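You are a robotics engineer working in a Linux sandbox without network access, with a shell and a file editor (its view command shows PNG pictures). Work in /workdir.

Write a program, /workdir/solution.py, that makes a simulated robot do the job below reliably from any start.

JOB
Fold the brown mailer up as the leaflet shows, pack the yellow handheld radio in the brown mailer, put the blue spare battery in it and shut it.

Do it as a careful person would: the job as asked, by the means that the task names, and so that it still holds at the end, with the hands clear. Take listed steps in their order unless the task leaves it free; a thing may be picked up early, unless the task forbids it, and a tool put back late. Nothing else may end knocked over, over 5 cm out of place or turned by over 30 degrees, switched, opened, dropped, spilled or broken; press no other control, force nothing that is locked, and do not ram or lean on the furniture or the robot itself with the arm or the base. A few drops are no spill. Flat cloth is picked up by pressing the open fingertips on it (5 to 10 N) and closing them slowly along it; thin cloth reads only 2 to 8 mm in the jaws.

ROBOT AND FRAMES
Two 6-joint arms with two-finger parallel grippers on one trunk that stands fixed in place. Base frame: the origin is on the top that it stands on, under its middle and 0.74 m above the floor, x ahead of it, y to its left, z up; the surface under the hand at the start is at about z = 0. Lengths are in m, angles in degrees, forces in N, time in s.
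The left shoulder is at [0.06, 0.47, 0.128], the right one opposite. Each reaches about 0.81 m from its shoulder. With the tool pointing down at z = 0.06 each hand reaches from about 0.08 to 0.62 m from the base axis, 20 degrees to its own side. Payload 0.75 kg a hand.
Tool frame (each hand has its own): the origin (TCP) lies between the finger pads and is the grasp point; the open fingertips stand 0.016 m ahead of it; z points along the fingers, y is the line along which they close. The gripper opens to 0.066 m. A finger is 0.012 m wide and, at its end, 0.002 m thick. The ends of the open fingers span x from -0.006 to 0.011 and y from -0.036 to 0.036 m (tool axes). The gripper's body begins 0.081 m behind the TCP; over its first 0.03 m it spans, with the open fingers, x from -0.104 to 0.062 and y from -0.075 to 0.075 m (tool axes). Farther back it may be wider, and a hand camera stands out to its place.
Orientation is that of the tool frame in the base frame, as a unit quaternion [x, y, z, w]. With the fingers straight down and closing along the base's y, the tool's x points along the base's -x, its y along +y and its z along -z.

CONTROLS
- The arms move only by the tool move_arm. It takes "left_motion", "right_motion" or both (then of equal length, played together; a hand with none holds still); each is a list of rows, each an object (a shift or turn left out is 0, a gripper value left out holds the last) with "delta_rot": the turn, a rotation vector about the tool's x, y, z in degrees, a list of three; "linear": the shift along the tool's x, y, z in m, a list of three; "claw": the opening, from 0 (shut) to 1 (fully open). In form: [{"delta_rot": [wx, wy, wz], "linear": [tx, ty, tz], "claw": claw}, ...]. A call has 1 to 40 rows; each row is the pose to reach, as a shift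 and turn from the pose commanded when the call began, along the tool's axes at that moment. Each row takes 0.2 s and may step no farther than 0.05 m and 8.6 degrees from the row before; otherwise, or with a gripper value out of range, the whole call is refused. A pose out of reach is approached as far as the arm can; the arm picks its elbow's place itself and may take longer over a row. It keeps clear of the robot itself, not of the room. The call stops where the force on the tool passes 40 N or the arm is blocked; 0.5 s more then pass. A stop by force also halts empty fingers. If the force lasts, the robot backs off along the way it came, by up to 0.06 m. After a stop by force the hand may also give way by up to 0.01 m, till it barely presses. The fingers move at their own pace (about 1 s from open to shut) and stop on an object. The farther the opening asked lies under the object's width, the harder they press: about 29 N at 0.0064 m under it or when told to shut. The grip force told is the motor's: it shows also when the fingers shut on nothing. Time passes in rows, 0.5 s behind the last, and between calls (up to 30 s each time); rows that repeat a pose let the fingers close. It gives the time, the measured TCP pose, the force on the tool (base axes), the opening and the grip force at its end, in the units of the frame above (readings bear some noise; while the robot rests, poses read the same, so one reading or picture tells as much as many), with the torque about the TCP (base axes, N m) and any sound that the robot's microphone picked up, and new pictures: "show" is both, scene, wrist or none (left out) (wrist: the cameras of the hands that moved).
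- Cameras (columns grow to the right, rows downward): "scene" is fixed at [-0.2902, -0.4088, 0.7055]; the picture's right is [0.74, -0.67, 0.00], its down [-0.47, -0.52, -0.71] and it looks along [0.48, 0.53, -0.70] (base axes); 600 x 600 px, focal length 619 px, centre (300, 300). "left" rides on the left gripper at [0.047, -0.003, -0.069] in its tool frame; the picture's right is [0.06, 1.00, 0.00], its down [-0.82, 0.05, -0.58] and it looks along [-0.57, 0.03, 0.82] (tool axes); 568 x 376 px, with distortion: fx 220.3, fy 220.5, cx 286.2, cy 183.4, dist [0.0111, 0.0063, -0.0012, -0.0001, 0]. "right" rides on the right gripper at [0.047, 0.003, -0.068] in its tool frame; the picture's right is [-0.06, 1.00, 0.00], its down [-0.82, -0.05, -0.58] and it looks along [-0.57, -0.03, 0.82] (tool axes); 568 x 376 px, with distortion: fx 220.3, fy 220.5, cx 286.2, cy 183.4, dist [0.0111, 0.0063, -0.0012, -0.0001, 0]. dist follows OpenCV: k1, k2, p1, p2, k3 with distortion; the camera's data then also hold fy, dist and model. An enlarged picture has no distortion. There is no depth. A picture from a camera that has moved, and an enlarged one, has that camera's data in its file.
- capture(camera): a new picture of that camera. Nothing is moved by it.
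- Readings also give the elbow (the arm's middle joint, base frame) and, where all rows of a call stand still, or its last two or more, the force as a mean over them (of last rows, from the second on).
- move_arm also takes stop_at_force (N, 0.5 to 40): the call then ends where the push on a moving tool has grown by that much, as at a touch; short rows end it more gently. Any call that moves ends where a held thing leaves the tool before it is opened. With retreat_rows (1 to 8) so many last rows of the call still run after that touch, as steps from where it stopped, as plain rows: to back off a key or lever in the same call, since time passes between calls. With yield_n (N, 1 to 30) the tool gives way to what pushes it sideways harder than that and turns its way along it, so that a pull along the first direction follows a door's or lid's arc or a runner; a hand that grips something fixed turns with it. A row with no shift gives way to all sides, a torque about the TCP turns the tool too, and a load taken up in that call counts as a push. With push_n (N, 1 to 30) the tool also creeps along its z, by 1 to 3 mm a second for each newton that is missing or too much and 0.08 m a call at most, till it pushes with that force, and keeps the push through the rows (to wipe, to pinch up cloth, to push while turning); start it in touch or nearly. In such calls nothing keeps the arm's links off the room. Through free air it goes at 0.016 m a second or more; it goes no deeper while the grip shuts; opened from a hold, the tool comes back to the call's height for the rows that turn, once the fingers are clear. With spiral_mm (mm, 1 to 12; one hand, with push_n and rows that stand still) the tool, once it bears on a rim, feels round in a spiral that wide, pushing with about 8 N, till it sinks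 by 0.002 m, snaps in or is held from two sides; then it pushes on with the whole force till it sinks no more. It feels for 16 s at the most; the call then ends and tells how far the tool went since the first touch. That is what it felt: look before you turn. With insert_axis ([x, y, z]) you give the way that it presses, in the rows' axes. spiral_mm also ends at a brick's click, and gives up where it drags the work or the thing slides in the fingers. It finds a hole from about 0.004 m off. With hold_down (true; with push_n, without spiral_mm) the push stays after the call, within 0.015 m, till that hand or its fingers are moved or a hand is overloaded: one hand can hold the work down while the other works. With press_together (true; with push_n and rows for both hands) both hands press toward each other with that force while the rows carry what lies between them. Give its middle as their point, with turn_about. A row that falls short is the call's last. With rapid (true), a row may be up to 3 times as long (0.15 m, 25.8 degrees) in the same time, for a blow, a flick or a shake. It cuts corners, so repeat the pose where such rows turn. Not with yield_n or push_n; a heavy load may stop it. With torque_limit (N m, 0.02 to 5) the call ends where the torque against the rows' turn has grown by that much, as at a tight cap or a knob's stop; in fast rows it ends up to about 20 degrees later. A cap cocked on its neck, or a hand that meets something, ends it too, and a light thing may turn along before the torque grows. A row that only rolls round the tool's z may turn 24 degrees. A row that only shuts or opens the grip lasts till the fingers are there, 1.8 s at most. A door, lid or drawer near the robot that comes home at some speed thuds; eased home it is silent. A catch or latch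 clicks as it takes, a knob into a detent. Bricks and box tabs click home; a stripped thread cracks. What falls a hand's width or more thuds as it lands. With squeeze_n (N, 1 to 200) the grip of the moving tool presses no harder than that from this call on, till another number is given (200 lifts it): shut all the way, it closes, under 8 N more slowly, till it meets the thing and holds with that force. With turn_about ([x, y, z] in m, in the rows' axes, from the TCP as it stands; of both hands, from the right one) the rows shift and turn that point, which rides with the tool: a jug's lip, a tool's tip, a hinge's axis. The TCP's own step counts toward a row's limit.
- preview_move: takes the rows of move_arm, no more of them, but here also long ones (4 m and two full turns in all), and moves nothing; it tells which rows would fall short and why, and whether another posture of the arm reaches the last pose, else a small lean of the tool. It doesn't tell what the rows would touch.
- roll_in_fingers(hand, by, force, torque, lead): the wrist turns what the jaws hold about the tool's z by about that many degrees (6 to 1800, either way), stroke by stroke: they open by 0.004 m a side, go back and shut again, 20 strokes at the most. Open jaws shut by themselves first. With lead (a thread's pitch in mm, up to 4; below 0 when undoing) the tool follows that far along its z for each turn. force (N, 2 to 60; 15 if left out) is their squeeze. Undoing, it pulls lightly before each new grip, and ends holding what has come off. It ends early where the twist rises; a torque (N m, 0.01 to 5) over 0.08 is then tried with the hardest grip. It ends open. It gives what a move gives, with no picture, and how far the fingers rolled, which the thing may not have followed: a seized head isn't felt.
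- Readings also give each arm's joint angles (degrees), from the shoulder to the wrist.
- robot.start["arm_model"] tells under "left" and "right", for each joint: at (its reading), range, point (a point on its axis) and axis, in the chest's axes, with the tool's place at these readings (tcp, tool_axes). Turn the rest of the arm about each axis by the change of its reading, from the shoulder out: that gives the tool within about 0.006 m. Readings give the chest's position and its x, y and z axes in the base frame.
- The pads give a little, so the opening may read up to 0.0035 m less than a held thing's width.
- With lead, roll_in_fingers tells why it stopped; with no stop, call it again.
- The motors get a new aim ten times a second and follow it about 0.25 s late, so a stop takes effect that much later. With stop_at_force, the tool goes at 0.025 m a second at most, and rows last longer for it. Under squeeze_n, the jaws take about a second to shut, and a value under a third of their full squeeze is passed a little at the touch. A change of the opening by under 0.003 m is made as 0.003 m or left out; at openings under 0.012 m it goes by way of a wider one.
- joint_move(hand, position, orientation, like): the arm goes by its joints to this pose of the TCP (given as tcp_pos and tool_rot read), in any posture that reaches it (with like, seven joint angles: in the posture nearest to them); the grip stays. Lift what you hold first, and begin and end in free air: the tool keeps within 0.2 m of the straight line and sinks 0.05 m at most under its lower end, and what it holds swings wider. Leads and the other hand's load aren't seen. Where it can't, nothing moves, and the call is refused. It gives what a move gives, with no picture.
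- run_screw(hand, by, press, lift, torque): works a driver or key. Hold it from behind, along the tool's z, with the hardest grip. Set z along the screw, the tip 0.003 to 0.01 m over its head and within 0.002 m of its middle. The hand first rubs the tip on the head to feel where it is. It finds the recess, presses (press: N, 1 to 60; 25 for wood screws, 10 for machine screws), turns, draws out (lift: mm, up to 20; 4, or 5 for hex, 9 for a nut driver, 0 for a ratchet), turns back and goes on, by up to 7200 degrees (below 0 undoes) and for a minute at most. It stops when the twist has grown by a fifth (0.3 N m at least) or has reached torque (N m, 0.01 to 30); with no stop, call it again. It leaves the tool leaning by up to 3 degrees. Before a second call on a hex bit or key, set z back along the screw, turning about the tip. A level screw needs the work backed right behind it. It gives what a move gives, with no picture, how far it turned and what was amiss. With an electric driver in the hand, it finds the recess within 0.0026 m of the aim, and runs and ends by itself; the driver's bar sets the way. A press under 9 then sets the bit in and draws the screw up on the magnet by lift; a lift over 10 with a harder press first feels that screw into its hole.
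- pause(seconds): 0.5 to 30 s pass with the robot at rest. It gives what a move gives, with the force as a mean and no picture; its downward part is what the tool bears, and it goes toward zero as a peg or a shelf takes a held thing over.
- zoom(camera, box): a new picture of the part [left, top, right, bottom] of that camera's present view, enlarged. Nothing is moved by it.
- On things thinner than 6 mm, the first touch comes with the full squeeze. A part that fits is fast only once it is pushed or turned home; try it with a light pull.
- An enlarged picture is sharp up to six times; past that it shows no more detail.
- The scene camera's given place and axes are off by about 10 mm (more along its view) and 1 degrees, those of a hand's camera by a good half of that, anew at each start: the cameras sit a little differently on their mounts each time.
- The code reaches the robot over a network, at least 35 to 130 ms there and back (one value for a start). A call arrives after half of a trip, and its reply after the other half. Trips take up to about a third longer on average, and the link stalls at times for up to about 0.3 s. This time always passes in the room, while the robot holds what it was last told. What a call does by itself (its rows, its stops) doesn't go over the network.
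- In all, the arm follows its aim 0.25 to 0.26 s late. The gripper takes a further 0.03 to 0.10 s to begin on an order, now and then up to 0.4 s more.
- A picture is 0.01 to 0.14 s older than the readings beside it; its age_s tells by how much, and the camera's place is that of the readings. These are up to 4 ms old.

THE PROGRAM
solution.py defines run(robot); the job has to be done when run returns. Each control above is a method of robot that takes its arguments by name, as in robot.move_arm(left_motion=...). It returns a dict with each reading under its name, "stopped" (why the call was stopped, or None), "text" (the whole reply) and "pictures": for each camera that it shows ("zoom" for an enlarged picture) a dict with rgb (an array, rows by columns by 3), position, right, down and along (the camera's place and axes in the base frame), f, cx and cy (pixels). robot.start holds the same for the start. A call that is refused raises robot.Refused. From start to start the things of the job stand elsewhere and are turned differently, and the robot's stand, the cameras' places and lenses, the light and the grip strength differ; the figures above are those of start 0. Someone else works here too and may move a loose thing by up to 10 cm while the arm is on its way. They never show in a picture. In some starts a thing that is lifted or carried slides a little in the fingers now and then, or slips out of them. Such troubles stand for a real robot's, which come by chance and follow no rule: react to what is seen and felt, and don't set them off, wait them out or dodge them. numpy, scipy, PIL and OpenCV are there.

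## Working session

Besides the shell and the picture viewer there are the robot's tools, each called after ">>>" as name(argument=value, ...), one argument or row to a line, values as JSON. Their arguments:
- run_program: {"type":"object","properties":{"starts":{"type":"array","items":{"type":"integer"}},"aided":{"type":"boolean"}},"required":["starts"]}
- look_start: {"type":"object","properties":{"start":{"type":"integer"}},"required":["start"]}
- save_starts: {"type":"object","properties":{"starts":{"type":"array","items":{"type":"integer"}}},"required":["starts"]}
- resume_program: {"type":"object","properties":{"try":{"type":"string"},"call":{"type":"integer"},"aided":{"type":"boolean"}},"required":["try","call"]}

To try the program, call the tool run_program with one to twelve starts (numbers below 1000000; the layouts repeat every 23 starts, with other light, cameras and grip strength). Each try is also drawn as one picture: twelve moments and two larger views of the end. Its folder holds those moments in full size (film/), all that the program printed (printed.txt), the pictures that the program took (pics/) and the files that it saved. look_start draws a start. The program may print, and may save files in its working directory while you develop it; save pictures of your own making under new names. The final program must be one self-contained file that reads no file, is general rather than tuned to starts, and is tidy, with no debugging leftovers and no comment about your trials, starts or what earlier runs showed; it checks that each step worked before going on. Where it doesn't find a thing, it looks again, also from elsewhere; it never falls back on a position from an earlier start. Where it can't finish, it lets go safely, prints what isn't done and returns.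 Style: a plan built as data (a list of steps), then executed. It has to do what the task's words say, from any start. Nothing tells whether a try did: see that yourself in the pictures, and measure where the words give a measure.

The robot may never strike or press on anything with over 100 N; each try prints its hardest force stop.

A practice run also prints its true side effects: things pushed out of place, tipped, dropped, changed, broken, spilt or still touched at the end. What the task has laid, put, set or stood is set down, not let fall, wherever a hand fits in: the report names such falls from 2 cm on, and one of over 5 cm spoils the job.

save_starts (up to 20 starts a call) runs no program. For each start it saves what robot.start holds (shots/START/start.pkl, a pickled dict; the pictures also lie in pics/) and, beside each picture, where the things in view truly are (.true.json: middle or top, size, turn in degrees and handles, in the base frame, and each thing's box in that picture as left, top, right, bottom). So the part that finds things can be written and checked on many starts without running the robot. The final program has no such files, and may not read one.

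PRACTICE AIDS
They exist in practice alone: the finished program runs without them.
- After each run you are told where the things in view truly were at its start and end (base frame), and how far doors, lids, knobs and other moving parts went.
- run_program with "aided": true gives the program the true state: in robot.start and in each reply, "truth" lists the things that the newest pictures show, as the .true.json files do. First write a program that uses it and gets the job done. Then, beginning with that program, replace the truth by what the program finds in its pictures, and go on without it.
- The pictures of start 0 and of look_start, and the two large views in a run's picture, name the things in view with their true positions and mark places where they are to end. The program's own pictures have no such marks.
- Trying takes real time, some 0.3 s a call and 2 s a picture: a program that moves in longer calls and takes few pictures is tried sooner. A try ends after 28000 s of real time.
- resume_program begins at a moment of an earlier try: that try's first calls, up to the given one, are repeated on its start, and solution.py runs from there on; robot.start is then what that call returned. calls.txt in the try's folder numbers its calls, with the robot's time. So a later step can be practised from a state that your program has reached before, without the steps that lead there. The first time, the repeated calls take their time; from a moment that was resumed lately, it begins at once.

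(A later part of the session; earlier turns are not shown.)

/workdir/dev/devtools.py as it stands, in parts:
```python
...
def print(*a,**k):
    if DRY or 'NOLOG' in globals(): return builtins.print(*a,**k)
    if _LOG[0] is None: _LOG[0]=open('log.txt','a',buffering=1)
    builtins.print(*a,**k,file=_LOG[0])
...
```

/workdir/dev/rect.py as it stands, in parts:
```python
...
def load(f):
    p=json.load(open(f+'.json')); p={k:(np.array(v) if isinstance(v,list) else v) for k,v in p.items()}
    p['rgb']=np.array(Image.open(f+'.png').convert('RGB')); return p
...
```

```bash
cd /workdir && cat src/50_fold.py src/60_shut.py
```

```text
# ---------------------------------------------------------------- folding

class Hinge:
    """A crease along the table: a point of it, and the azimuth in which its panel lies when flat."""

    def __init__(self, u, v, azimuth):
        self.point, self.azimuth, self.out = vec(u, v, CARD / 2), azimuth, heading(azimuth)

    def turned(self, angle, vector):
        return spin(angle * np.cross(self.out, EZ)) @ vector

    def at(self, angle, radius, off=0.0):
        """The point at this radius, and this far off the panel's middle on its outer side."""
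        return self.point + self.turned(angle, radius * self.out - off * EZ)

    def push(self, angle, force):
        return self.turned(angle, force * EZ)


class Folder(Cell):
    """The moves that make a box of the blank."""

    def approach(self, ways, clear=70):
        """Bring hands from free air to just short of these way points."""
        self.rig.swing({hand: [way.back(clear), way.back(12)] for hand, way in ways.items()})

    def leave(self, hands, clear=70):
        self.rig.move({hand: [self.arms[hand].goal.back(0), self.arms[hand].goal.back(clear)] for hand in hands}, speed=200)

    def retire(self, hands=HANDS):
        """Stand clear on the hands' own sides, looking at the mailer."""
        self.rig.swing({hand: [self.post(hand)] for hand in hands}, rest=1)

    def post(self, hand):
        side, turn = SIDE[hand], self.mailer.place[2]
        spot = self.mailer.R.T @ vec(max(0, 210 - self.mailer.place[0]), side * 150, 170)
        return self.tip(spot, 180 - turn, 0, -side * 12, -side, claw=1)

    def drag(self, goal, u, v):
        """Slide the mailer to a place with a fingertip of each hand on it."""
        def grips():
            return {hand: self.tip((u, side * v, CARD + 0.5), 180 - self.mailer.place[2], 0, 10 - side * 12, -side, force=(0, 0, -6))
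                    for hand, side in SIDE.items()}
        first = grips()
        self.approach(first)
        self.rig.move({hand: [way.back(0), way] for hand, way in first.items()}, speed=50)
        say(self, 'grip')
        begin, paths = self.mailer.place.copy(), {hand: [] for hand in HANDS}
        for share in np.linspace(0, 1, 5)[1:]:
            self.mailer.place[:] = begin + share * (goal - begin)
            for hand, way in grips().items():
                paths[hand].append(way)
        self.rig.move(paths, speed=70, rest=1)
        say(self, 'dragged')
        left, right = (self.arms[hand].point(first[hand].at) for hand in HANDS)
        self.mailer.place[2] = np.degrees(np.arctan2(*(left - right)[1::-1])) - 90
        self.mailer.place[:2] = ((left + right) / 2 - self.mailer.R @ vec(u, 0, 0))[:2]
        self.leave(HANDS)

    def pinch_front(self, hand, angle, force=(0, 0, -10), slant=0, claw=0.0):
        """The fingers on both faces of the front wall, the wrist slanting to the hand's own side."""
        side = SIDE[hand]
        spot = Hinge(-HALF_U, self.hold_v, 180).at(angle, 24 + slant / 3)
        return self.tip(spot, 180, 90 - angle, -side * slant, -side, claw, 0, force)

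    def crack(self, hand, hinge, radius, preload, angle, camera=-1, holder=None):
        """Lift a flat panel by the grip of a finger pad on its edge."""
        def edge(fold, out=0.0, force=(0, 0, 0)):
            return self.tip(hinge.at(fold, radius, 0.8) + (out + 1) * hinge.out, hinge.azimuth, 11, 0, camera, 1, 1, force)
        rig, other, out = self.rig, OTHER[hand], self.mailer.R @ hinge.out
        self.approach({hand: edge(0, 7), **({other: holder} if holder else {})})
        rig.settle([hand])
        if holder:
            rig.move({hand: [edge(0, 6, -3 * EZ)], other: [holder.but(force=-6 * EZ)]}, speed=35, rest=1)
            say(self, 'touch')
            holder = holder.but(self.arms[other].miss()[2] * EZ)
        holder = holder or self.arms[other].goal
        rig.move({hand: [edge(0, 6, -3 * EZ), edge(0, 0, -3 * hinge.out - 3 * EZ), edge(0, 0, -preload * hinge.out - 3 * EZ)],
                  other: [holder, holder, holder.but(force=holder.force + out * preload / 4)]}, speed=35, rest=1)
        say(self, 'edge')
        self.mailer.place[:2] += out[:2] * (out @ self.arms[hand].miss())
        rig.move({hand: [edge(angle * k, 0, hinge.turned(angle * k, 2 * EZ - preload * (1 - k * k / 3) * hinge.out))
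                         for k in np.linspace(0, 1, 6)]}, speed=70)
        say(self, 'lifted'); self.view(hand); angles()
        return edge, holder

    def crack_front(self):
        self.hold_v = 25
        holder = self.tip((36, -5, CARD + 0.5), -35, 30, force=(0, 0, -14))
        edge, _ = self.crack("left", Hinge(-HALF_U, 22, 180), 64.8, 13, 38, holder=holder)
        self.rig.move({"left": [edge(38), edge(30, 22)], "right": [holder]}, speed=100)
        self.mailer["front"] = 8

    def raise_front(self):
        hinge = Hinge(-HALF_U, self.hold_v, 180)
        def finger(angle, radius, off=0.0, tilt=31, claw=1.0, force=0.0):
            return self.tip(hinge.at(angle, radius, off), 180, tilt, 0, -1, claw, 1, hinge.push(angle, force))
        path = [finger(12, 84), finger(1, 75), finger(1, 62)]
        path += [finger(angle, radius, 2.5, tilt, claw, 1.5) for angle, radius, tilt, claw in (
            (20, 55, 31, 1), (32, 52, 31, 0.9), (45, 50, 31, 0.75), (60, 48, 31, 0.6), (72, 36, 22, 0.45), (80, 24, 10, 0.3))]
        self.rig.move({"left": path}, speed=70)
        self.mailer["front"] = 80
        self.rig.move({"left": [self.pinch_front("left", 80, (0, 0, 0))]}, rest=2)
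        say(self, 'pinched'); self.view('left'); angles()
        self.leave(["right"])
        self.rig.swing({"right": [self.tip((260, -40, 80), 0, 11, claw=1, finger=1)]})
        self.mailer["front"] = 139
        self.rig.move({"left": [self.pinch_front("left", angle, (0, 0, -4)) for angle in (95, 110, 125, 139, 145)]}, rest=1)
        say(self, 'over', ['left']); self.view('left'); angles()
        self.rig.call("pause", seconds=4)
        self.mailer["front"] = 95
        self.rig.move({"left": [self.pinch_front("left", 95)]})

    def pinch_lid(self, hand, back, lid, force=(0, 0, 0), claw=0.0, tilt=None):
        """The fingers on both faces of the lid, reaching in over its corner; lid is its angle to the table."""
        side = SIDE[hand]
        spot = Hinge(HALF_U, side * 42, 0).at(back, WALL) + 62 * vec(cos(lid), 0, sin(lid))
        return self.tip(spot, 0, tilt or 90 - lid, side * 40, -1, claw, 0, force)

    def lift_lid(self):
        hinge, mailer = Hinge(HALF_U + WALL, -25, 0), self.mailer
        self.crack("right", hinge, 162.5, 9, 16)
        def finger(angle, radius, force=0.0):
            return self.tip(hinge.at(angle, radius, 1), 0, 11, -angle / 5, -1, 1, 1, hinge.turned(angle, (-force, 0, force / 3)))
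        mailer["lid"], mailer["front"] = 80, 105
        self.rig.move({"right": [finger(angle, 161, force) for angle, force in ((30, 6), (45, 5), (60, 4), (75, 3), (90, 3))],
                       "left": [self.pinch_front("left", angle) for angle in (118, 118, 115, 110, 100)]}, speed=120)
        say(self, 'up'); self.view('scene'); angles()
        mailer["lid"] = 36
        self.rig.move({"right": [finger(70, 168), finger(50, 185), finger(40, 200)]}, speed=150)

    def press_floor(self):
        way = self.tip((38, 40, CARD + 0.5), 180, 14, force=(0, 0, -16))
        self.rig.move({"left": [way.back(85).but(claw=0.1), way.back(8), way.back(0), way]}, speed=130)

    def take_lid(self, hand, least=0):
        """Pinch the lid over its corner."""
        mailer = self.mailer
        self.rig.swing({hand: [self.pinch_lid(hand, mailer["back"], max(45, mailer["back"] + mailer["lid"]), claw=1).back(115)]}, rest=1)
        look(self, 'lid', ['back', 'lid', 'tuck'], (hand, 'scene'), 2)
        back, lid = mailer["back"], mailer["lid"] + mailer["back"]
        way = self.pinch_lid(hand, back, lid, claw=1, tilt=min(45, 90 - lid))
        mailer["lid"] = max(lid, 50) - back
        self.rig.move({hand: [way.back(100), way.but(claw=0.7), self.pinch_lid(hand, back, max(lid, 50))]}, speed=120, rest=2)
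        say(self, 'pinched', [hand]); angles()

    def steer_back(self, hand, steps, front=None, **options):
        """Move the back wall by the pinched lid through steps of wall angle, lid angle, push on the wall, and weight."""
        hinge, mailer = Hinge(HALF_U, 0, 0), self.mailer
        forces = [hinge.push(back, push) - weight * hinge.turned(back, EX) for back, _, push, weight in steps]
        paths = {hand: [self.pinch_lid(hand, back, lid, force) for (back, lid, _, _), force in zip(steps, forces)]}
        if front:
            mailer["front"] = front
            paths[OTHER[hand]] = [self.pinch_front(OTHER[hand], front, (-force[0] / 2, 0, -10), 20) for force in forces]
        mailer["back"], mailer["lid"] = steps[-1][0], steps[-1][1] - steps[-1][0]
        self.rig.move(paths, speed=70, **options)
        say(self, 'steered'); self.view('scene'); angles()

    def break_back(self):
        self.steer_back("right", ((12, 52, 6, -2), (35, 56, 6, -2), (58, 60, 6, -1), (80, 62, 6, 0)), rest=1)
        self.steer_back("right", ((62, 60, 2, 0), (48, 56, 0, 2)))
        self.leave(["left"], 90)

    def raise_back(self):
        self.steer_back("right", ((65, 60, 3, 2), (85, 60, 6, 2), (105, 58, 7, 2), (122, 52, 7, 2), (138, 44, 7, 2)), 87, rest=1)
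        self.rig.call("pause", seconds=5)
        self.steer_back("right", ((120, 44, 4, 2), (100, 44, 2, 1), (76, 42, 0, 0)), 87)
        self.let_go("right", 0.4, 100)
        self.mailer["back"], self.mailer["lid"] = 71, -45

    def slide(self, hands, goal):
        """Slide the mailer to a place with the hands that hold it."""
        mailer, paths = self.mailer, {hand: [] for hand in hands}
        begin, origin, turned = mailer.place.copy(), mailer.at(0, 0, 0), mailer.R
        for share, bearing in ((0, 0), (0.25, 0), (0.5, 0), (0.75, 0), (1, 0), (1, 1)):
            mailer.place[:] = begin + share * (goal - begin)
            turn = mailer.R @ turned.T
            for hand in hands:
                way = self.arms[hand].goal
                paths[hand].append(Way(mailer.at(0, 0, 0) + turn @ (way.p - origin), turn @ way.R, way.claw,
                                       bearing * turn @ way.force, way.at))
        self.rig.move(paths, speed=90)

    def let_go(self, hand, claw=0.35, clear=75):
        way = self.arms[hand].goal.back(0)
        self.rig.move({hand: [way, way.but(claw=claw), way.but(claw=claw), way.back(clear).but(claw=claw)]}, speed=150)

    def take_front(self, hand, v=50, slant=20):
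        """Pinch the front wall from above and hold it nearly upright."""
        self.hold_v, angle = v * SIDE[hand], self.mailer["front"]
        way = self.pinch_front(hand, angle, (0, 0, 0), slant, 0.45)
        self.rig.swing({hand: [way.back(100), way.back(55)]})
        self.mailer["front"] = 86
        self.rig.move({hand: [way, way.but(claw=0), way.but(claw=0), self.pinch_front(hand, 86, slant=slant)]}, rest=1)
        say(self, 'front', [hand])

    def fold_front_ear(self, hand):
        """Sweep the front ear on this hand's side in, well past square."""
        side, name, yaw, lean = SIDE[hand], f"{hand} front ear", 25 * (hand == "left"), 20
        hinge = Hinge(-HALF_U, side * EAR_V, 180)
        inward = hinge.push(self.mailer["front"], 1)
        def finger(angle, force=0.0, spare=0):
            way, normal = side * cos(angle) * EY + sin(angle) * inward, side * sin(angle) * EY - cos(angle) * inward
            off = np.interp(angle, (0, 90, 160), (12, 6, 8))
            spot = hinge.at(self.mailer["front"], 19) + 38 * way + (off + spare) * normal
            return self.tip(spot, side * (90 + yaw), lean * cos(yaw), -side * lean * sin(yaw), -side, force=-force * normal)
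        self.approach({hand: finger(0, spare=10)})
        self.mailer[name] = 150
        self.rig.move({hand: [finger(0, spare=10)] + [finger(angle, 2) for angle in np.linspace(8, 156, 8)]}, speed=80, rest=1)
        say(self, name); self.view(hand); angles()
        self.rig.call("pause", seconds=3)
        self.mailer[name] = 92
        self.rig.move({hand: [finger(angle) for angle in (135, 110, 75)] + [finger(75).back(80)]}, speed=120)

    def pinch_ear(self, hand, back, angle, claw=0.0, force=(0, 0, 0), deep=False):
        """The fingers on both faces of the back ear on this hand's side, slanting away from the lid's wing."""
        side = SIDE[hand]
        hinge = Hinge(HALF_U, side * EAR_V, 0)
        up, way = hinge.turned(back, EX), side * cos(angle) * EY + sin(angle) * hinge.push(back, 1)
        radius, out, slant = (24, 30, 12) if deep else (34, 34, np.interp(angle, (10, 90), (36, 0)))
        return self.grip(hinge.at(back, radius) + out * way, -cos(slant) * up - sin(slant) * way, way, claw, force)

    def fold_back_ear(self, hand):
        """Take the back ear between the fingers and turn it in, well past square."""
        mailer, name = self.mailer, f"{hand} back ear"
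        way = self.pinch_ear(hand, mailer["back"], 0, 0.45)
        self.rig.swing({hand: [way.back(90), way.back(45)]})
        self.rig.move({hand: [way, way.but(claw=0.09)]}, rest=1)
        say(self, 'ear', [hand]); self.view(hand); angles()
        mailer[name] = 90
        self.rig.move({hand: [self.pinch_ear(hand, 74 + angle / 9, angle, 0.09) for angle in (10, 30, 50, 70, 90)]}, speed=100)
        say(self, 'ear90', [hand]); self.view(hand); angles()
        mailer[name] = 155
        self.rig.move({hand: [self.pinch_ear(hand, 85, angle) for angle in (90, 90, 110, 130, 145, 158)]}, speed=100, rest=1)
        say(self, 'ear158'); self.view(hand); angles()
        self.rig.call("pause", seconds=4)
        mailer[name] = 90
        self.rig.move({hand: [self.pinch_ear(hand, back, angle) for back, angle in ((85, 135), (82, 112), (76, 90))]}, speed=100)

    def hold_ear(self, hand):
        """Pinch the folded back ear, by which the back wall is stood upright and the mailer held."""
        way = self.pinch_ear(hand, self.mailer["back"], 90, 0.45, deep=True)
        self.rig.swing({hand: [way.back(90), way.back(50)]})
        self.rig.move({hand: [way, way.but(claw=0), way.but(claw=0)]}, rest=1)
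        say(self, 'ear', [hand]); self.view(hand); angles()

    def steady(self, hand, back):
        self.mailer["back"] = min(back, 90)
        self.rig.move({hand: [self.pinch_ear(hand, back, 90, force=(0, 0, -3), deep=True)]}, speed=50, rest=1)
        say(self, 'upright', [hand]); self.view(hand); angles()

    def side_spot(self, side, folds, radius, off):
        """A point by the inner side wall, given the folds of outer wall, spine and inner wall, and the side's crease."""
        hinge, (outer, spine, inner) = Hinge(0, side * HALF_V, side * 90), np.cumsum(folds)
        along = WALL * hinge.turned(outer, hinge.out) + SPINE * hinge.turned(spine, hinge.out)
        return along + hinge.at(inner, radius, off), hinge

    def note_side(self, hand, folds):
        for name, angle in zip(("outer", "spine", "inner"), folds):
            self.mailer[f"{hand} {name}"] = angle

    def on_floor(self, hand):
        """The shut fingers pressing on the floor of the box, on their own side."""
        side = SIDE[hand]
        return self.tip((0, side * 42, CARD + 0.5), side * 90, 5, 0, -side, force=(0, 0, -13))

    def lift_side(self, hand, holder=None):
        """Crease the inner wall so that it stays off the table, get under its edge, and lift the whole side by it."""
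        side, mailer = SIDE[hand], self.mailer
        def finger(outer, inner, force=0.0, out=0.0):
            spot, hinge = self.side_spot(side, (outer, (inner - outer) / 2, (inner - outer) / 2), INNER + out, 1.5)
            way = self.tip(spot, side * 90, 20, 0, -side, 1, 1, hinge.turned((outer + inner) / 2, force * (EZ / 3 - hinge.out)))
            return way.back(-10).but(force=way.force)
        edge, _ = self.crack(hand, Hinge(0, side * (HALF_V + WALL), side * 90), SPINE + INNER, 12, 50, -side, holder)
        self.rig.move({hand: [edge(50), edge(42, 16), finger(0, 22, 0, 22), finger(0, 11, 0, 12), finger(0, 12, 3)]}, speed=80)
        say(self, 'under', [hand]); self.view(hand); angles()
        mailer[f"{hand} outer"], mailer[f"{hand} spine"], mailer[f"{hand} inner"] = 70, 22, 8
        self.rig.move({hand: [finger(*step) for step in ((8, 32, 4), (22, 48, 4), (38, 65, 4), (54, 82, 3), (70, 100, 3))]}, speed=110, rest=1)
        say(self, 'up'); self.view(hand); angles()
        mailer[f"{hand} outer"], mailer[f"{hand} spine"], mailer[f"{hand} inner"] = 33, 14, 0
        self.rig.move({hand: [finger(55, 78, 0, 12), finger(45, 62, 0, 30), finger(40, 52, 0, 48)]}, speed=150)
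        if holder:
            self.leave([OTHER[hand]], 90)

    def roll(self, hand, steps, **options):
        """Push the inner side wall through steps of the three folds, radius, tilt, gap behind the wall, and force."""
        side, mailer = SIDE[hand], self.mailer
        def finger(folds, radius, tilt, gap, force):
            gape = max(0, 110 - tilt - sum(folds))
            spot, hinge = self.side_spot(side, folds, INNER - (INNER - radius) * cos(gape), 2.5 + (INNER - radius) * sin(gape))
            width = 0 if gap is None else (HALF_V + 1.5 + gap - side * spot[1]) / cos(tilt) - 1
            return self.tip(spot, side * 90, tilt, 0, -side, width / OPENING, -1, hinge.push(sum(folds), force))
        path = [finger(*step) for step in steps]
        if steps[0][0][0] < 45:
            out = mailer.R @ (side * EY)
            self.rig.move({hand: [path[0].back(0).but(35 * out + 30 * EZ), path[0].back(0).but(22 * out)]}, speed=150)
        self.note_side(hand, steps[-1][0])
        self.rig.move({hand: path}, speed=70, **options)
        say(self, f'roll {steps[-1][0]}', [hand]); self.view(hand); angles()

    def roll_up(self, hand):
        self.roll(hand, (((30, 2, 10), 36, 22, None, 1.5), ((45, 4, 13), 34, 25, None, 1.5), ((62, 7, 18), 27, 28, None, 1.5),
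                         ((78, 10, 23), 19, 30, None, 2), ((91, 12, 28), 13, 30, None, 2)))

    def roll_over(self, hand):
        self.roll(hand, (((91, 25, 34), 13, 30, 9, 8),), rest=1)
        self.roll(hand, (((91, 45, 36), 15, 30, 6, 9),), rest=1)
        self.roll(hand, (((91, 62, 37), 19, 28, 4, 8),), rest=1)
        self.roll(hand, (((91, 80, 36), 30, 22, 3, 5), ((90, 88, 48), 44, 14, 3, 4)), rest=1)
        self.roll(hand, (((90, 90, 61), 57, 6, 2, 2), ((90, 90, 70), 59, 0, 2, 2)), rest=1)

    def pinch_side(self, hand, height, claw=0.0, force=(0, 0, 0)):
        side = SIDE[hand]
        return self.tip((0, side * (HALF_V - SPINE / 2), height), side * 90, 0, 0, -side, claw, 0, force)

    def close_side(self, hand):
        """Press the doubled wall together and stroke its inner layer down, so that the tabs drop into their slots."""
        rig = self.rig
        rig.move({hand: [self.pinch_side(hand, 10)]}, speed=30, rest=5)
        say(self, 'shut'); self.view(hand); angles()
        rig.move({hand: [self.pinch_side(hand, z, 0, (0, 0, -force)) for z, force in ((10, 0), (10, 0), (8, 10), (5, 17))]},
                 speed=30, rest=1, squeeze_n=10)
        say(self, 'stroked'); self.view(hand); angles()
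        self.note_side(hand, (90, 80, 100))
        rig.move({hand: [self.pinch_side(hand, 5), self.pinch_side(hand, 5, 0.4), self.pinch_side(hand, 95, 0.4)]}, speed=150, squeeze_n=200)

    def latch_side(self, hand):
        """Press on top of the doubled wall till its tabs click home."""
        side, rig = SIDE[hand], self.rig
        top = lambda z, force=0: self.tip((0, side * (HALF_V - 5), z), 180, 0, 0, -side, 0.8, 0, (0, 0, -force))
        rig.swing({hand: [top(95), top(78)]})
        rig.settle([hand])
        rig.move({hand: [top(69), top(69, 16)]}, speed=40, rest=4)
        say(self, 'pressed'); self.view(hand); angles()
        rig.move({hand: [top(69), top(95)]}, speed=150)

    def take_side(self, hand):
        way = self.pinch_side(hand, 35, 0.45)
        self.rig.swing({hand: [way.back(65), way.back(45)]})
        self.rig.move({hand: [way, way.but(claw=0), way.but(claw=0), self.pinch_side(hand, 35, 0, (0, 0, -8))]}, speed=70, rest=1)
        say(self, 'side', [hand])


# ---------------------------------------------------------------- the lid

class Closer(Folder):
    """The moves that ready the lid and shut it. The lid's rise is its angle to the table behind the box."""

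    def lid_spot(self, rise, along, v, tuck=0.0, radius=0.0, off=0.0):
        """A point along the lid and, at this fold of the tuck flap, along the flap and off its outer face."""
        way = lambda angle: vec(cos(angle), 0, sin(angle))
        hinge = Hinge(HALF_U, v, 0).at(self.mailer["back"], WALL)
        return hinge + along * way(rise) + radius * way(rise + tuck) + off * way(rise + tuck - 90)

    def pinch_tuck(self, hand, rise, tuck=0.0, claw=0.0, weight=0.0):
        """The fingers on both faces of the tuck flap, reaching in over its corner."""
        side, (v, slant) = SIDE[hand], (35, 20) if hand == "left" else (54, 38)
        force = -weight * vec(cos(rise), 0, sin(rise))
        return self.tip(self.lid_spot(rise, LID, side * v, tuck, 22), 180, rise + tuck - 90, -side * slant, -side, claw, 0, force)

    def take_tuck(self, hand):
        way = self.pinch_tuck(hand, self.mailer["back"] + self.mailer["lid"], 0, 0.7)
        self.rig.swing({hand: [way.back(70).but(35 * EZ), way.back(60)]})
        self.rig.move({hand: [way, way.but(claw=0), way.but(claw=0)]}, speed=80, rest=1)
        say(self, 'tuck'); self.view(hand); angles()

    def steer_lid(self, hand, steps):
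        """Move the pinched tuck flap through steps of the lid's rise, the flap's fold, and the push toward the hinge."""
        self.mailer["lid"], self.mailer["tuck"] = steps[-1][0] - self.mailer["back"], steps[-1][1]
        self.rig.move({hand: [self.pinch_tuck(hand, rise, tuck, 0, weight) for rise, tuck, weight in steps]}, rest=1)
        say(self, 'steered'); self.view(hand); self.view('scene'); angles()

    def fold_wing(self, hand, most=158):
        """Sweep the wing on this hand's side in, well past square."""
        side, name, rise = SIDE[hand], f"{hand} wing", self.mailer["back"] + self.mailer["lid"]
        inward = vec(-sin(rise), 0, cos(rise))
        def finger(angle, force=0.0, spare=0):
            way, normal = side * cos(angle) * EY + sin(angle) * inward, side * sin(angle) * EY - cos(angle) * inward
            off, tilt = np.interp(angle, (0, 45, 90, 160), (12, 12, 7, 6)), np.interp(angle, (0, 90, 150), (-8, 0, 16))
            spot = self.lid_spot(rise, 58, side * WING_V) + 41 * way + (off + spare) * normal
            return self.tip(spot, 180, tilt, -side * 30, -side, force=-force * normal)
        first = finger(0, spare=12)
        self.rig.swing({hand: [finger(60, spare=40).back(50), first.back(60)]})
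        self.mailer[name] = most
        self.rig.move({hand: [first] + [finger(angle, 2) for angle in np.linspace(8, most, 8)]}, speed=80, rest=1)
        say(self, name); self.view(hand); angles()
        self.rig.call("pause", seconds=3)
        self.mailer[name] = 92
        self.rig.move({hand: [finger(angle) for angle in (135, 110, 75)] + [finger(75).back(60)]}, speed=120)
        self.view(hand); angles()
```

```bash
cd /workdir && cat dev/build.py dev/devtools.py dev/dry.py dev/probe.py && for f in e20 e21 e25 e27 e28; do echo "## $f"; cat dev/$f.py; done; ls runs | tail -20; ls runs/048_start14; cat dev/tile.py
```

```text
#!/usr/bin/env python3
"""build.py exp.py [checkpoint.pkl] : development solution"""
import sys,glob,base64,zlib,pickle
src=''.join(open(f).read() for f in sorted(glob.glob('/workdir/src/[0-8]*.py')))
src+=open('/workdir/dev/devtools.py').read()
if len(sys.argv)>2:
    raw=open(sys.argv[2],'rb').read(); print('resume: try',sys.argv[2].split('/')[-2],'call',pickle.loads(raw)[0])
    src+='\nSTATE=%r\n'%base64.b64encode(zlib.compress(raw)).decode()
else: src+='\nSTATE=None\n'
src+=open(sys.argv[1]).read()
compile(src,'solution.py','exec')
open('/workdir/solution.py','w').write(src)

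# ---- development only
import pickle, base64, zlib, time
np.set_printoptions(precision=1,suppress=True,linewidth=200)
import builtins
_LOG=[None]
def print(*a,**k):
    if DRY or 'NOLOG' in globals(): return builtins.print(*a,**k)
    if _LOG[0] is None: _LOG[0]=open('log.txt','a',buffering=1)
    builtins.print(*a,**k,file=_LOG[0])
class Dev:
    n=0; T={}; scene=None; saved=[]
_call=Rig.call
def _devcall(self,control,**a):
    r=_call(self,control,**a); Dev.n+=1; Dev.t=r.get('time_s',getattr(Dev,'t',0))
    for t in r.get('truth',[]) or []:
        if t['name'].startswith('brown mailer'): t['n']=Dev.n
        Dev.T[t['name'].replace('brown mailer ','')]=t
    extra=[l for l in r['text'].split('\n') if not l.startswith(('time_s','left_','right_','chest','left joints','right joints','stops so far'))]
    if extra and control in('move_arm','joint_move'): print('   !!',Dev.n,extra)
    return r
Rig.call=_devcall
def short(k): return k.replace('left ','L').replace('right ','R').replace(' wall','').replace(' flap','').replace('lid wing','wing').replace('back ear','be').replace('front ear','fe').replace('wall ','')
def angles(tag=''):
    m=Dev.T.get('brown mailer')
    if m: print('   >',tag,' '.join(f"{short(k)}={t['now']:.0f}{'' if t.get('n',0)>=Dev.n-2 else '?'}" for k,t in sorted(Dev.T.items()) if 'now' in t and abs(t['now'])>0.9),[round(x*1e3) for x in m['centre']],m['yaw'],'tilt',m['tilt'])
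def checkpoint(name,obj):
    rig=obj.rig; rb=rig.robot; rig.robot=None
    open(f'ck_{name}.pkl','wb').write(pickle.dumps((Dev.n,flat(obj)))); rig.robot=rb; print('== checkpoint',name,'call',Dev.n,'t',Dev.t)
def flat(o):
    if type(o).__module__==Rig.__module__: return ('@obj',type(o).__name__,flat(o.__dict__))
    if isinstance(o,dict): return {k:flat(v) for k,v in o.items()}
    if isinstance(o,list): return [flat(v) for v in o]
    return o
def unflat(o):
    if isinstance(o,tuple) and len(o)==3 and isinstance(o[0],str) and o[0]=='@obj':
        x=object.__new__(globals()[o[1]]); x.__dict__.update(unflat(o[2])); return x
    if isinstance(o,dict): return {k:unflat(v) for k,v in o.items()}
    if isinstance(o,list): return [unflat(v) for v in o]
    return o
def restore(robot,cls=None):
    n,o=pickle.loads(zlib.decompress(base64.b64decode(STATE))); o=unflat(o); o.rig.robot=robot; o.arms=o.rig.arms; o.rig.__dict__.setdefault('clicks',0); Dev.n=n; o.__class__=[v for v in globals().values() if isinstance(v,type) and issubclass(v,Cell)][-1]
    return o
def say(c,tag,hs=HANDS):
    o=f"{tag}"
    for h in hs:
        a=c.arms[h]; p=a.point(a.goal.at)
        o+=f" | {h[0]} tip{c.mailer.local(p)} err{c.mailer.R.T@(p-a.goal.p-a.goal.R@a.goal.at)} F{c.mailer.R.T@a.force} w{a.width:.1f}"
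    print(o)
def zoom(c,X,half):
    v=Dev.scene=Dev.scene or c.view('scene'); px=v.project(X); p,R=v.camera(); h=min(299,half*v.lens['f']/((X-p)@R[:,2]))
    px=np.clip(px,h,600-h); return c.view('scene',[px[0]-h,px[1]-h,px[0]+h,px[1]+h])
def truth_place(c):
    loc={'lid':(171.3,0),'tuck flap':(252.5,0),'back wall':(86.5,0)}
    m=Dev.T['brown mailer']; return vec(m['centre'][0]*1e3,m['centre'][1]*1e3,m['yaw']+90)
DRY=False
def look(c,tag,panels=(),cams=('left','right','scene'),slack=5,keep=True):
    was=c.mailer.place.copy(); wf=c.mailer.folds.copy(); e,s=c.locate(cams,panels,slack); m=c.mailer
    print('  look',tag,was,'->',m.place,' '.join(f"{short(n)}={m[n]:.0f}±{s[2+NAMES.index(n)]:.0f}" for n in panels),[(int(x.agreeing().sum()),x.expected) for x in e]); angles()
    if not keep: m.place[:]=was; m.folds[:]=wf
"""dry.py [-v]: run solution.py kinematically from its STATE; prints joint ranges and clearances per move"""
import sys,pickle
from scipy.spatial import cKDTree
exec(open('/workdir/solution.py').read())
def box(lo,hi,s=8):
    g=np.stack(np.meshgrid(*[np.linspace(a,b,max(2,int((b-a)/s)+1)) for a,b in zip(lo,hi)]),-1).reshape(-1,3)
    return g[((g==np.array(lo))|(g==np.array(hi))).any(1)]
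PARTS={'rail':box((-22,-75,-111),(22,75,-81)),'mount':box((-104,-25,-125),(0,25,-81)),'cam':box((25,-25,-111),(65,25,-62)),'wrist':box((-35,-35,-225),(35,35,-111),12)}
def cloud(arm,q,claw):
    p,R,pts,_=arm.chain(q+arm.zero); F=[]
    for d in range(18,98,6):
        w=min(28,6+d*.34); t=min(27,2+d*.36)
        for s in(1,-1): F+=[(x,s*(33*claw+y),16-d) for x in np.linspace(-w,w,7) for y in(0,t)]
    C={k:v@R.T+p for k,v in {**PARTS,'finger':np.array(F)}.items()}
    C['arm']=np.array([pts[2]+(pts[4]-pts[2])*k+o for k in np.linspace(0,1,12) for o in np.vstack([np.eye(3),-np.eye(3)])*30])
    return C
G=np.stack(np.meshgrid(np.arange(-120,283,4.),np.arange(-228,229,4.)),-1).reshape(-1,2)
PP=[(lambda g:np.c_[g,np.full(len(g),1.5)])(G[inside(G,p[3])]) for p in PANELS.values()]
OWN=np.concatenate([[i]*len(p) for i,p in enumerate(PP)])
class Mock:
    def __getattr__(s,k):
        def f(**a):
            if k=='pause': Dev.t+=a['seconds']
            return {'text':'','stopped':None}
        return f
VERB='-v' in sys.argv; last={}
def play(self,aims,**o):
    import inspect
    who=[f.function for f in inspect.stack()[1:5] if f.function not in('move','swing','<module>','<lambda>','w','_t','_f','_l','_k','_s','_e')][:2]
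    m=CELL[0].mailer; n=len(next(iter(aims.values()))); best={}; now=np.r_[m.place,m.folds]; was=last.get('m',now); last['m']=now
    Q={h:np.array(LOG[h][-n:] if len(LOG[h])>=n else LOG[h]+LOG[h][-1:]*(n-len(LOG[h]))) if LOG[h] else None for h in aims}
    for i in range(n):
        t=Mailer(); x=was+(now-was)*(i+1)/n if not o.get('rapid') else now; t.place,t.folds=x[:3],x[3:]
        tree=cKDTree(np.vstack([p@R.T+s for p,R,s in zip(PP,*t.frames())]))
        C={h:cloud(a,Q[h][i] if Q.get(h) is not None else a.goal_q,aims[h][i][1] if h in aims else a.goal.claw) for h,a in self.arms.items()}
        A={h:np.vstack(list(c.values())) for h,c in C.items()}
        d={'hands':cKDTree(A['left']).query(A['right'],distance_upper_bound=99)[0].min()}
        for h,c in C.items():
            d[h[0]+'.post']=np.hypot(A[h][:,0]+.08*A[h][:,2],A[h][:,1]).min()-25; d[h[0]+'.table']=min(v[:,2].min() for k,v in c.items() if k!='finger'); d[h[0]+'.leaflet']=np.where(A[h][:,1]>-190,.85*(np.interp(A[h][:,1],(-135,0,100,300),(392,433,434,402))-A[h][:,0]+.66*A[h][:,2]),99).min()
            d[h[0]+'.base']=np.where(A[h][:,2]<150,np.hypot(A[h][:,0]-60,np.abs(A[h][:,1])-470)-60,99).min()
            for k,v in c.items():
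                dd,ii=tree.query(v,distance_upper_bound=12)
                for j in np.flatnonzero(dd<(4 if k=='finger' else 9)):
                    if k=='finger' and NAMES[OWN[ii[j]]]=='front' and (aims[h][i][1] if h in aims else self.arms[h].goal.claw)<.05: continue
                    if h in HELD and NAMES[OWN[ii[j]]] in HELD[h]: continue
                    key=f"{h[0]}.{k}/{short(NAMES[OWN[ii[j]]])}"; d[key]=min(d.get(key,99),dd[j]-1.5)
        for k,v in d.items(): best[k]=min(best.get(k,99),v)
    bad={k:round(v) for k,v in best.items() if v<15}
    for h in aims:
        a=self.arms[h]; R=np.array([a.aim]+[r[0] for r in aims[h]]); P=[a.chain(q)[:2] for q in R]; k=3 if o.get('rapid') else 1
        if max(np.linalg.norm(b[0]-c[0]) for b,c in zip(P,P[1:]))>48*k or max(np.linalg.norm(turn_of(b[1].T@c[1])) for b,c in zip(P,P[1:]))>8.4*k: pass
        if R[:,4].min()<20: bad[h[0]+'.wristangle']=round(R[:,4].min())
        if R[:,2].min()<25 or R[:,2].max()>160: bad[h[0]+'.elbow']=(round(R[:,2].min()),round(R[:,2].max()))
        if np.abs(R[:,5]).max()>165: bad[h[0]+'.rotate']=round(np.abs(R[:,5]).max())
        if np.abs(np.diff(R,axis=0)).max()>16: bad[h[0]+'.jstep']=round(np.abs(np.diff(R,axis=0)).max())
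        a.aim=R[-1]; a.q=a.goal_q.copy(); a.width=66*a.goal.claw
    for h in LOG: LOG[h].clear()
    Dev.t+=.2*n+.6
    if VERB or bad: print(f'  {Dev.t:.0f}s',*who,n,str(bad).replace("'",""),*([f"{h[0]}{self.arms[h].q.round().astype(int)}" for h in aims] if VERB else []))
LOG={h:[] for h in HANDS}; _af=Arm.aim_for
def af(self,way,q): LOG[self.name].append(q); return _af(self,way,q)
Arm.aim_for=af; CELL=[]; _res=restore
def restore(r): CELL.append(_res(r)); return CELL[0]
Dev.t=0; HELD={}
def wrap(name,f):
    K=[v for v in globals().values() if isinstance(v,type) and name in v.__dict__][0]; g=getattr(K,name)
    def w(self,*a,**k): return f(lambda:g(self,*a,**k),*a)
    w.__name__=name; setattr(K,name,w)
def _t(go,h,*a): HELD[h]=('lid','tuck',h+' wing'); go()
def _f(go,h,*a): HELD[h]=('front',); go()
def _l(go,h,*a): go(); HELD.pop(h,None)
def _e(go,h,*a): HELD[h]=(h+' back ear',); go()
def _k(go,h,*a): HELD[h]=('tuck',); go()
def _s(go,h,*a): HELD[h]=tuple(h+' '+n for n in('outer','spine','inner','front ear','back ear')); go()
wrap('take_tuck',_k); wrap('take_side',_s); wrap('close_side',_s); wrap('fold_back_ear',_e); wrap('take_lid',_t); wrap('take_front',_f); wrap('let_go',_l)
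Rig.play=play; Cell.view=lambda *a,**k:None; Cell.locate=lambda *a,**k:None; say=lambda c,t,h=0:None; checkpoint=lambda *a:None; zoom=lambda *a:None; look=lambda *a,**k:None; angles=lambda *a:None; DRY=True
run(Mock()); print('time',round(Dev.t))
NOLOG=1
exec(open('/workdir/solution.py').read())
class Mock:
    pass
c=restore(Mock())
def q(h,w):
    try: return c.arms[h].posture(w).round().astype(int)
    except Failed as e: return 'X'
## e20
def run(robot):
    t0=time.time()
    c=Folder(robot); c.calibrate(); print('wall',time.time()-t0); checkpoint('calib',c)
    c.drag(vec(155,145,-42),85,100); c.retire(); look(c,'dragged',slack=10); checkpoint('drag',c)
    c.crack_front(); look(c,'cracked',['front'],('left',))
    c.raise_front(); c.mailer['front']=118; c.rig.move({'left':[c.pinch_front('left',118)]}); c.slide(['left'],vec(155,145,-42)); checkpoint('front',c)
    c.lift_lid(); c.slide(['left'],vec(165,180,-15)); c.mailer['front']=84; c.rig.move({'left':[c.pinch_front('left',84)]}); c.let_go('left')
    c.press_floor(); c.take_lid('right'); checkpoint('lid',c)
    c.break_back(); c.take_front('left'); c.raise_back(); c.rig.swing({'right':[c.tip((130,-220,170),0,10,-25)]})
    c.slide(['left'],vec(215,138,0)); look(c,'back',['front','back','lid','tuck'],('right','scene'),3); checkpoint('back',c)
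    print('wall',time.time()-t0,time.strftime('%X',time.localtime(t0)),time.strftime('%X'))
## e21
def run(robot):
    c=restore(robot)
    c.fold_front_ear('right'); c.slide(['left'],vec(220,128,-15)); c.fold_back_ear('right'); c.let_go('right',.3)
    c.let_go('left'); c.retire(); look(c,'ears',['front','back','lid']); c.take_front('right'); checkpoint('ear2',c)
    c.fold_front_ear('left'); c.fold_back_ear('left'); c.let_go('left',.3); c.slide(['right'],vec(220,138,-10)); c.let_go('right'); c.retire(); look(c,'free',['front','back','lid']); checkpoint('free',c)
    c.lift_side('right',c.on_floor('left')); look(c,'lift',['back','lid','right outer','right spine','right inner']); c.hold_ear('left'); c.steady('left',80); checkpoint('lift',c)
    c.roll_up('right'); c.steady('left',91); c.roll_over('right'); checkpoint('roll',c); c.lock_side('right'); checkpoint('lock',c)
    c.let_go('left',.3); c.retire(['left']); c.rig.move({'right':[c.pinch_side('right',30,0,(0,0,-8))]},rest=2)
    c.slide(['right'],vec(225,15,12)); c.retire(['left']); look(c,'slid',['front','back','lid'],('left','scene')); checkpoint('slid',c)
    c.lift_side('left'); look(c,'lift',['back','lid','left outer','left spine','left inner'],('left','scene')); checkpoint('lift2',c)
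    c.roll_up('left'); c.roll_over('left'); checkpoint('roll2',c); c.lock_side('left'); checkpoint('lock2',c)
## e25
def run(robot):
    c=restore(robot); c.note_side('right',(90,80,100))
    c.let_go('left',.3); c.retire(); look(c,'latched',['front','back','lid']); c.take_side('right')
    c.slide(['right'],vec(225,15,12)); c.retire(['left']); look(c,'slid',['front','back','lid'],('left','scene')); checkpoint('slid',c)
    c.lift_side('left'); look(c,'lift',['back','lid','left outer','left spine','left inner'],('left','scene')); checkpoint('lift2',c)
    c.roll_up('left'); c.roll_over('left'); checkpoint('roll2',c); c.close_side('left'); c.let_go('right',.4); c.retire(['right']); c.latch_side('left'); checkpoint('lock2',c)
    c.retire(); look(c,'box',['front','back','lid']); checkpoint('box',c)
## e27
def run(robot):
    c=restore(robot); m=c.mailer
    c.take_front('left',30); c.slide(['left'],vec(185,0,0)); c.retire(['right']); look(c,'slid',['front','back','lid'],('right','scene'),3)
    c.take_tuck('right'); c.steer_lid('right',((55,0,0),(70,0,0),(88,0,0),(88,0,8))); c.let_go('left'); checkpoint('up',c)
    c.fold_wing('left'); checkpoint('wing',c)
    c.take_tuck('left'); c.rig.move({'left':[c.pinch_tuck('left',88,weight=8)],'right':[c.pinch_tuck('right',88)]}); c.let_go('right',.5)
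    c.fold_wing('right'); checkpoint('wing2',c)
    c.retire(['right']); look(c,'wings',['back','lid','left wing','right wing'],('right','scene'),3)
    c.take_front('right',15,14); c.steer_lid('left',((88,0,0),(62,28,0),(40,65,0),(25,95,0),(22,110,0))); checkpoint('tuck',c)
    c.steer_lid('left',((30,85,0),(42,58,0))); c.let_go('left',.5); c.let_go('right'); c.retire(); look(c,'ready',['back','lid','tuck','left wing','right wing']); checkpoint('ready',c)
## e28
def run(robot):
    c=restore(robot); m=c.mailer; V=[]
    R=axes(-EZ,-EX)
    print(R)
    for p in ((170,-230,260),(136,-223,160),(136,-223,110),(60,-221,160)):
        w=Way(vec(*p),R,1); print(c.arms['right'].posture(w))
        c.rig.swing({'right':[w]},rest=2); V.append(c.view('right')); V.append(c.view('right',[184,0,384,200]))
        print([ (k,t['centre'],t['yaw']) for k,t in Dev.T.items() if 'radio' in k or 'battery' in k])
    pickle.dump([(v.rgb,v.lens,v.camera()) for v in V],open('views.pkl','wb'))
033_start14
034_start14
035_start14
036_start14
037_start14
038_start1
038_start14
038_start21
038_start7
039_start14
040_start14
041_start14
042_start14
043_start14
044_start14
045_start14
046_start14
047_start14
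048_start14
049_start14
calls.txt
ck_ready.pkl
ck_tuck.pkl
ck_up.pkl
ck_wing.pkl
ck_wing2.pkl
film
film.png
log.txt
pics
printed.txt
solution.py
import sys
from PIL import Image,ImageDraw
out=sys.argv[1]; cols=int(sys.argv[2]); w=int(sys.argv[3]); f=sys.argv[4:]
ims=[Image.open(x).convert('RGB') for x in f]
ims=[m.resize((w,round(m.size[1]*w/m.size[0])),Image.LANCZOS) for m in ims]
rows=[ims[i:i+cols] for i in range(0,len(ims),cols)]
H=sum(max(m.size[1] for m in r) for r in rows)
W=Image.new('RGB',(w*min(cols,len(ims)),H)); y=0;k=0
for r in rows:
    for i,m in enumerate(r):
        ImageDraw.Draw(m).text((4,4),f[k].split('/')[-1][:-4],fill=(255,255,0)); k+=1
        W.paste(m,(i*w,y))
    y+=max(m.size[1] for m in r)
W.save(out)
```

```bash
cd /workdir && cat runs/048_start14/log.txt | cut -c1-220 | tail -40; ls runs/048_start14/pics | tail; ls runs/049_start14; cat shots/14/*scene*.true.json 2>/dev/null | head -c 3000; ls shots/14
```

```text
front | l tip[-56.2  31.5  32.7] err[-0.1  1.5  0.6] F[-1.   4.7 14.4] w2.0
  look slid [185.   0.   0.] -> [188.5   0.8   0.6] front=86±0 back=91±0 lid=-44±1 [(126, 345), (115, 324)]
   >  back=91 front=89 Lbe=90 Lfe=90 Linner=90 Louter=90 Ltop=89 lid=-51? Rfe=90 Rinner=100 Router=90 Rtop=79 [194, 1, 5] -90.0 tilt 4
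tuck | l tip[-55.5  30.1  32.7] err[3.8 0.3 0.6] F[ 2.  -2.8 10.5] w2.0 | r tip[139.4 -53.7 160.6] err[-1.5  0.3  2.8] F[0.4 0.3 1.8] w2.0
   >  back=90 front=89 Lbe=90 Lfe=90 Linner=90 Louter=90 Ltop=89 lid=-50 Rfe=90 Rinner=100 Router=90? Rtop=79 tuck=2 [193, 2, 5] -90.0 tilt 4
steered | l tip[-55.3  30.2  32.8] err[4.  0.4 0.7] F[ 2.6 -3.9  9.6] w2.0 | r tip[ 58.6 -54.3 191.3] err[ 0.9 -0.3 -1.7] F[1.1 2.2 8.5] w2.0
   >  back=91 front=87 Lbe=90 Lfe=90 Linner=90 Louter=90 Ltop=89 lid=-4 Rfe=90 Rinner=100 Router=90? Rtop=79? tuck=2 [192, 1, 2] -90.0 tilt 0
== checkpoint up call 263 t 398.7
left wing | l tip[ 37.2  45.9 123.7] err[ 2.8  2.1 -1.5] F[-2.4  6.2  0. ] w0.0 | r tip[ 56.1 -54.4 191.5] err[-1.6 -0.4 -1.4] F[0.7 0.4 9.8] w2.0
   >  back=91 front=89 Lbe=90 Lfe=90 Linner=90 Lwing=159 Louter=90 Ltop=89 lid=-3 Rbe=90 Rfe=90? Rinner=100 Router=90 Rtop=79 [190, 0, 2] -89.0 tilt 0
   >  back=91 front=89 Lbe=90 Lfe=90 Linner=90 Lwing=91 Louter=90 Ltop=89 lid=-3 Rbe=90? Rfe=90? Rinner=100 Router=90 Rtop=79 [191, 0, 2] -89.0 tilt 0
== checkpoint wing call 269 t 410.6
tuck | l tip[ 56.5  33.3 191.8] err[-1.2 -1.7 -1.2] F[0.1 0.1 1.6] w2.0 | r tip[ 57.2 -55.  191.3] err[-0.5 -1.  -1.6] F[1.4 1.3 7.7] w2.0
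   >  back=91 front=89 Lbe=90 Lfe=90? Linner=90 Lwing=91 Louter=90 Ltop=89 lid=-4 Rbe=90? Rfe=90 Rinner=100 Router=90 Rtop=79 [192, 1, 2] -90.0 tilt 0
right wing | l tip[ 56.1  33.3 191.7] err[-1.6 -1.7 -1.2] F[ 0.   1.1 11.5] w2.0 | r tip[ 36.3 -45.6 125.6] err[ 1.9 -1.7  0.4] F[-2.1 -5.7 -1. ] w0.0
   >  back=91 front=89 Lbe=90 Lfe=90 Linner=90 Lwing=91 Louter=90? Ltop=89 lid=-4 Rbe=90? Rfe=90 Rinner=100 Rwing=160 Router=90 Rtop=79 [190, 1, 2] -91.0 tilt 0
   >  back=91 front=90 Lbe=90 Lfe=90 Linner=90 Lwing=91 Louter=90? Ltop=89 lid=-4 Rbe=90? Rfe=90 Rinner=100 Rwing=92 Router=90 Rtop=79 [190, 1, 2] -91.0 tilt 0
== checkpoint wing2 call 280 t 431.4
  look wings [188.5   0.8   0.6] -> [187.7  -0.6  -0.5] back=91±0 lid=-4±1 Lwing=87±1 Rwing=87±9 [(215, 270), (201, 368)]
   >  back=91 front=90? Lbe=90? Lfe=90 Linner=90 Lwing=91 Louter=90 Ltop=89 lid=-4 Rbe=90? Rfe=90 Rinner=100 Rwing=92 Router=90 Rtop=79 [190, 1, 2] -91.0 tilt 0
front | r tip[-56.4 -16.   30.3] err[-0.4 -1.   0.2] F[ 0.  -1.6 16.3] w2.0
steered | l tip[137.5  34.4 131.2] err[ 2.6 -0.6  9.2] F[-1.2 -0.2 14.1] w2.0 | r tip[-56.3 -16.   30.3] err[-0.3 -1.   0.2] F[-0.5 -1.1 15.3] w2.0
   >  back=86 front=88 Lbe=90? Lfe=90 Linner=90 Lwing=90 Louter=90 Ltop=89 lid=-59 Rbe=90? Rfe=90 Rinner=101 Rwing=92 Router=90 Rtop=78 tuck=103 [191, 1, 2] -91.0 tilt 0
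== checkpoint tuck call 288 t 441.9
steered | l tip[126.1  34.1 160. ] err[-0.6 -0.9  1.9] F[-2.8  3.8 -0.2] w2.0 | r tip[-56.5 -15.9  30.3] err[-0.5 -0.9  0.2] F[ 0.5  0.5 15. ] w2.0
   >  back=89 front=88 Lbe=90? Lfe=90 Linner=90 Lwing=90 Louter=90? Ltop=89 lid=-46 Rbe=90? Rfe=90 Rinner=101 Rwing=92 Router=90 Rtop=78 tuck=57 [191, 1, 2] -91.0 tilt 0
  look ready [187.7  -0.6  -0.5] -> [186.2  -0.4  -0.3] back=89±1 lid=-32±1 tuck=41±1 Lwing=86±1 Rwing=84±9 [(102, 328), (190, 326), (227, 378)]
   >  back=89? front=90? Lbe=90 Lfe=90 Linner=91 Lwing=90 Louter=90 Ltop=89 lid=-31? Rbe=90 Rfe=90 Rinner=101 Rwing=92 Router=90 Rtop=78 tuck=41 [189, 2, 2] -91.0 tilt 0
== checkpoint ready call 297 t 452.1
338_left.json
338_left.png
339_scene.json
339_scene.png
343_left.json
343_left.png
344_right.json
344_right.png
345_scene.json
345_scene.png
calls.txt
film
film.png
log.txt
pics
printed.txt
solution.py
views.pkl
pics
start.pkl
```

```bash
cd /workdir && python3 dev/tile.py tmp/a.png 2 700 runs/048_start14/pics/345_scene.png runs/048_start14/pics/344_right.png runs/048_start14/pics/343_left.png && ls shots/14/pics && python3 -c "
import json
for t in json.load(open('shots/14/pics/000_scene.true.json')) if isinstance(json.load(open('shots/14/pics/000_scene.true.json')),list) else [json.load(open('shots/14/pics/000_scene.true.json'))]: print(str(t)[:400])
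"
```

```text
000_left.json
000_left.png
000_left.true.json
000_right.json
000_right.png
000_right.true.json
000_scene.json
000_scene.png
000_scene.true.json
{'time_s': 0.0, 'things': [{'name': 'brown mailer', 'centre': [0.156, 0.147, 0.002], 'size': [0.181, 0.108, 0.003], 'yaw': -92.0, 'tilt': 0, 'foot_top_z': [0.0, 0.003], 'box': [168, 181, 273, 283]}, {'name': 'yellow handheld radio', 'centre': [0.136, -0.223, 0.021], 'size': [0.125, 0.05, 0.022], 'yaw': -86.0, 'tilt': 0, 'foot_top_z': [0.01, 0.032], 'box': [294, 360, 370, 432]}, {'name': 'brown mai
```

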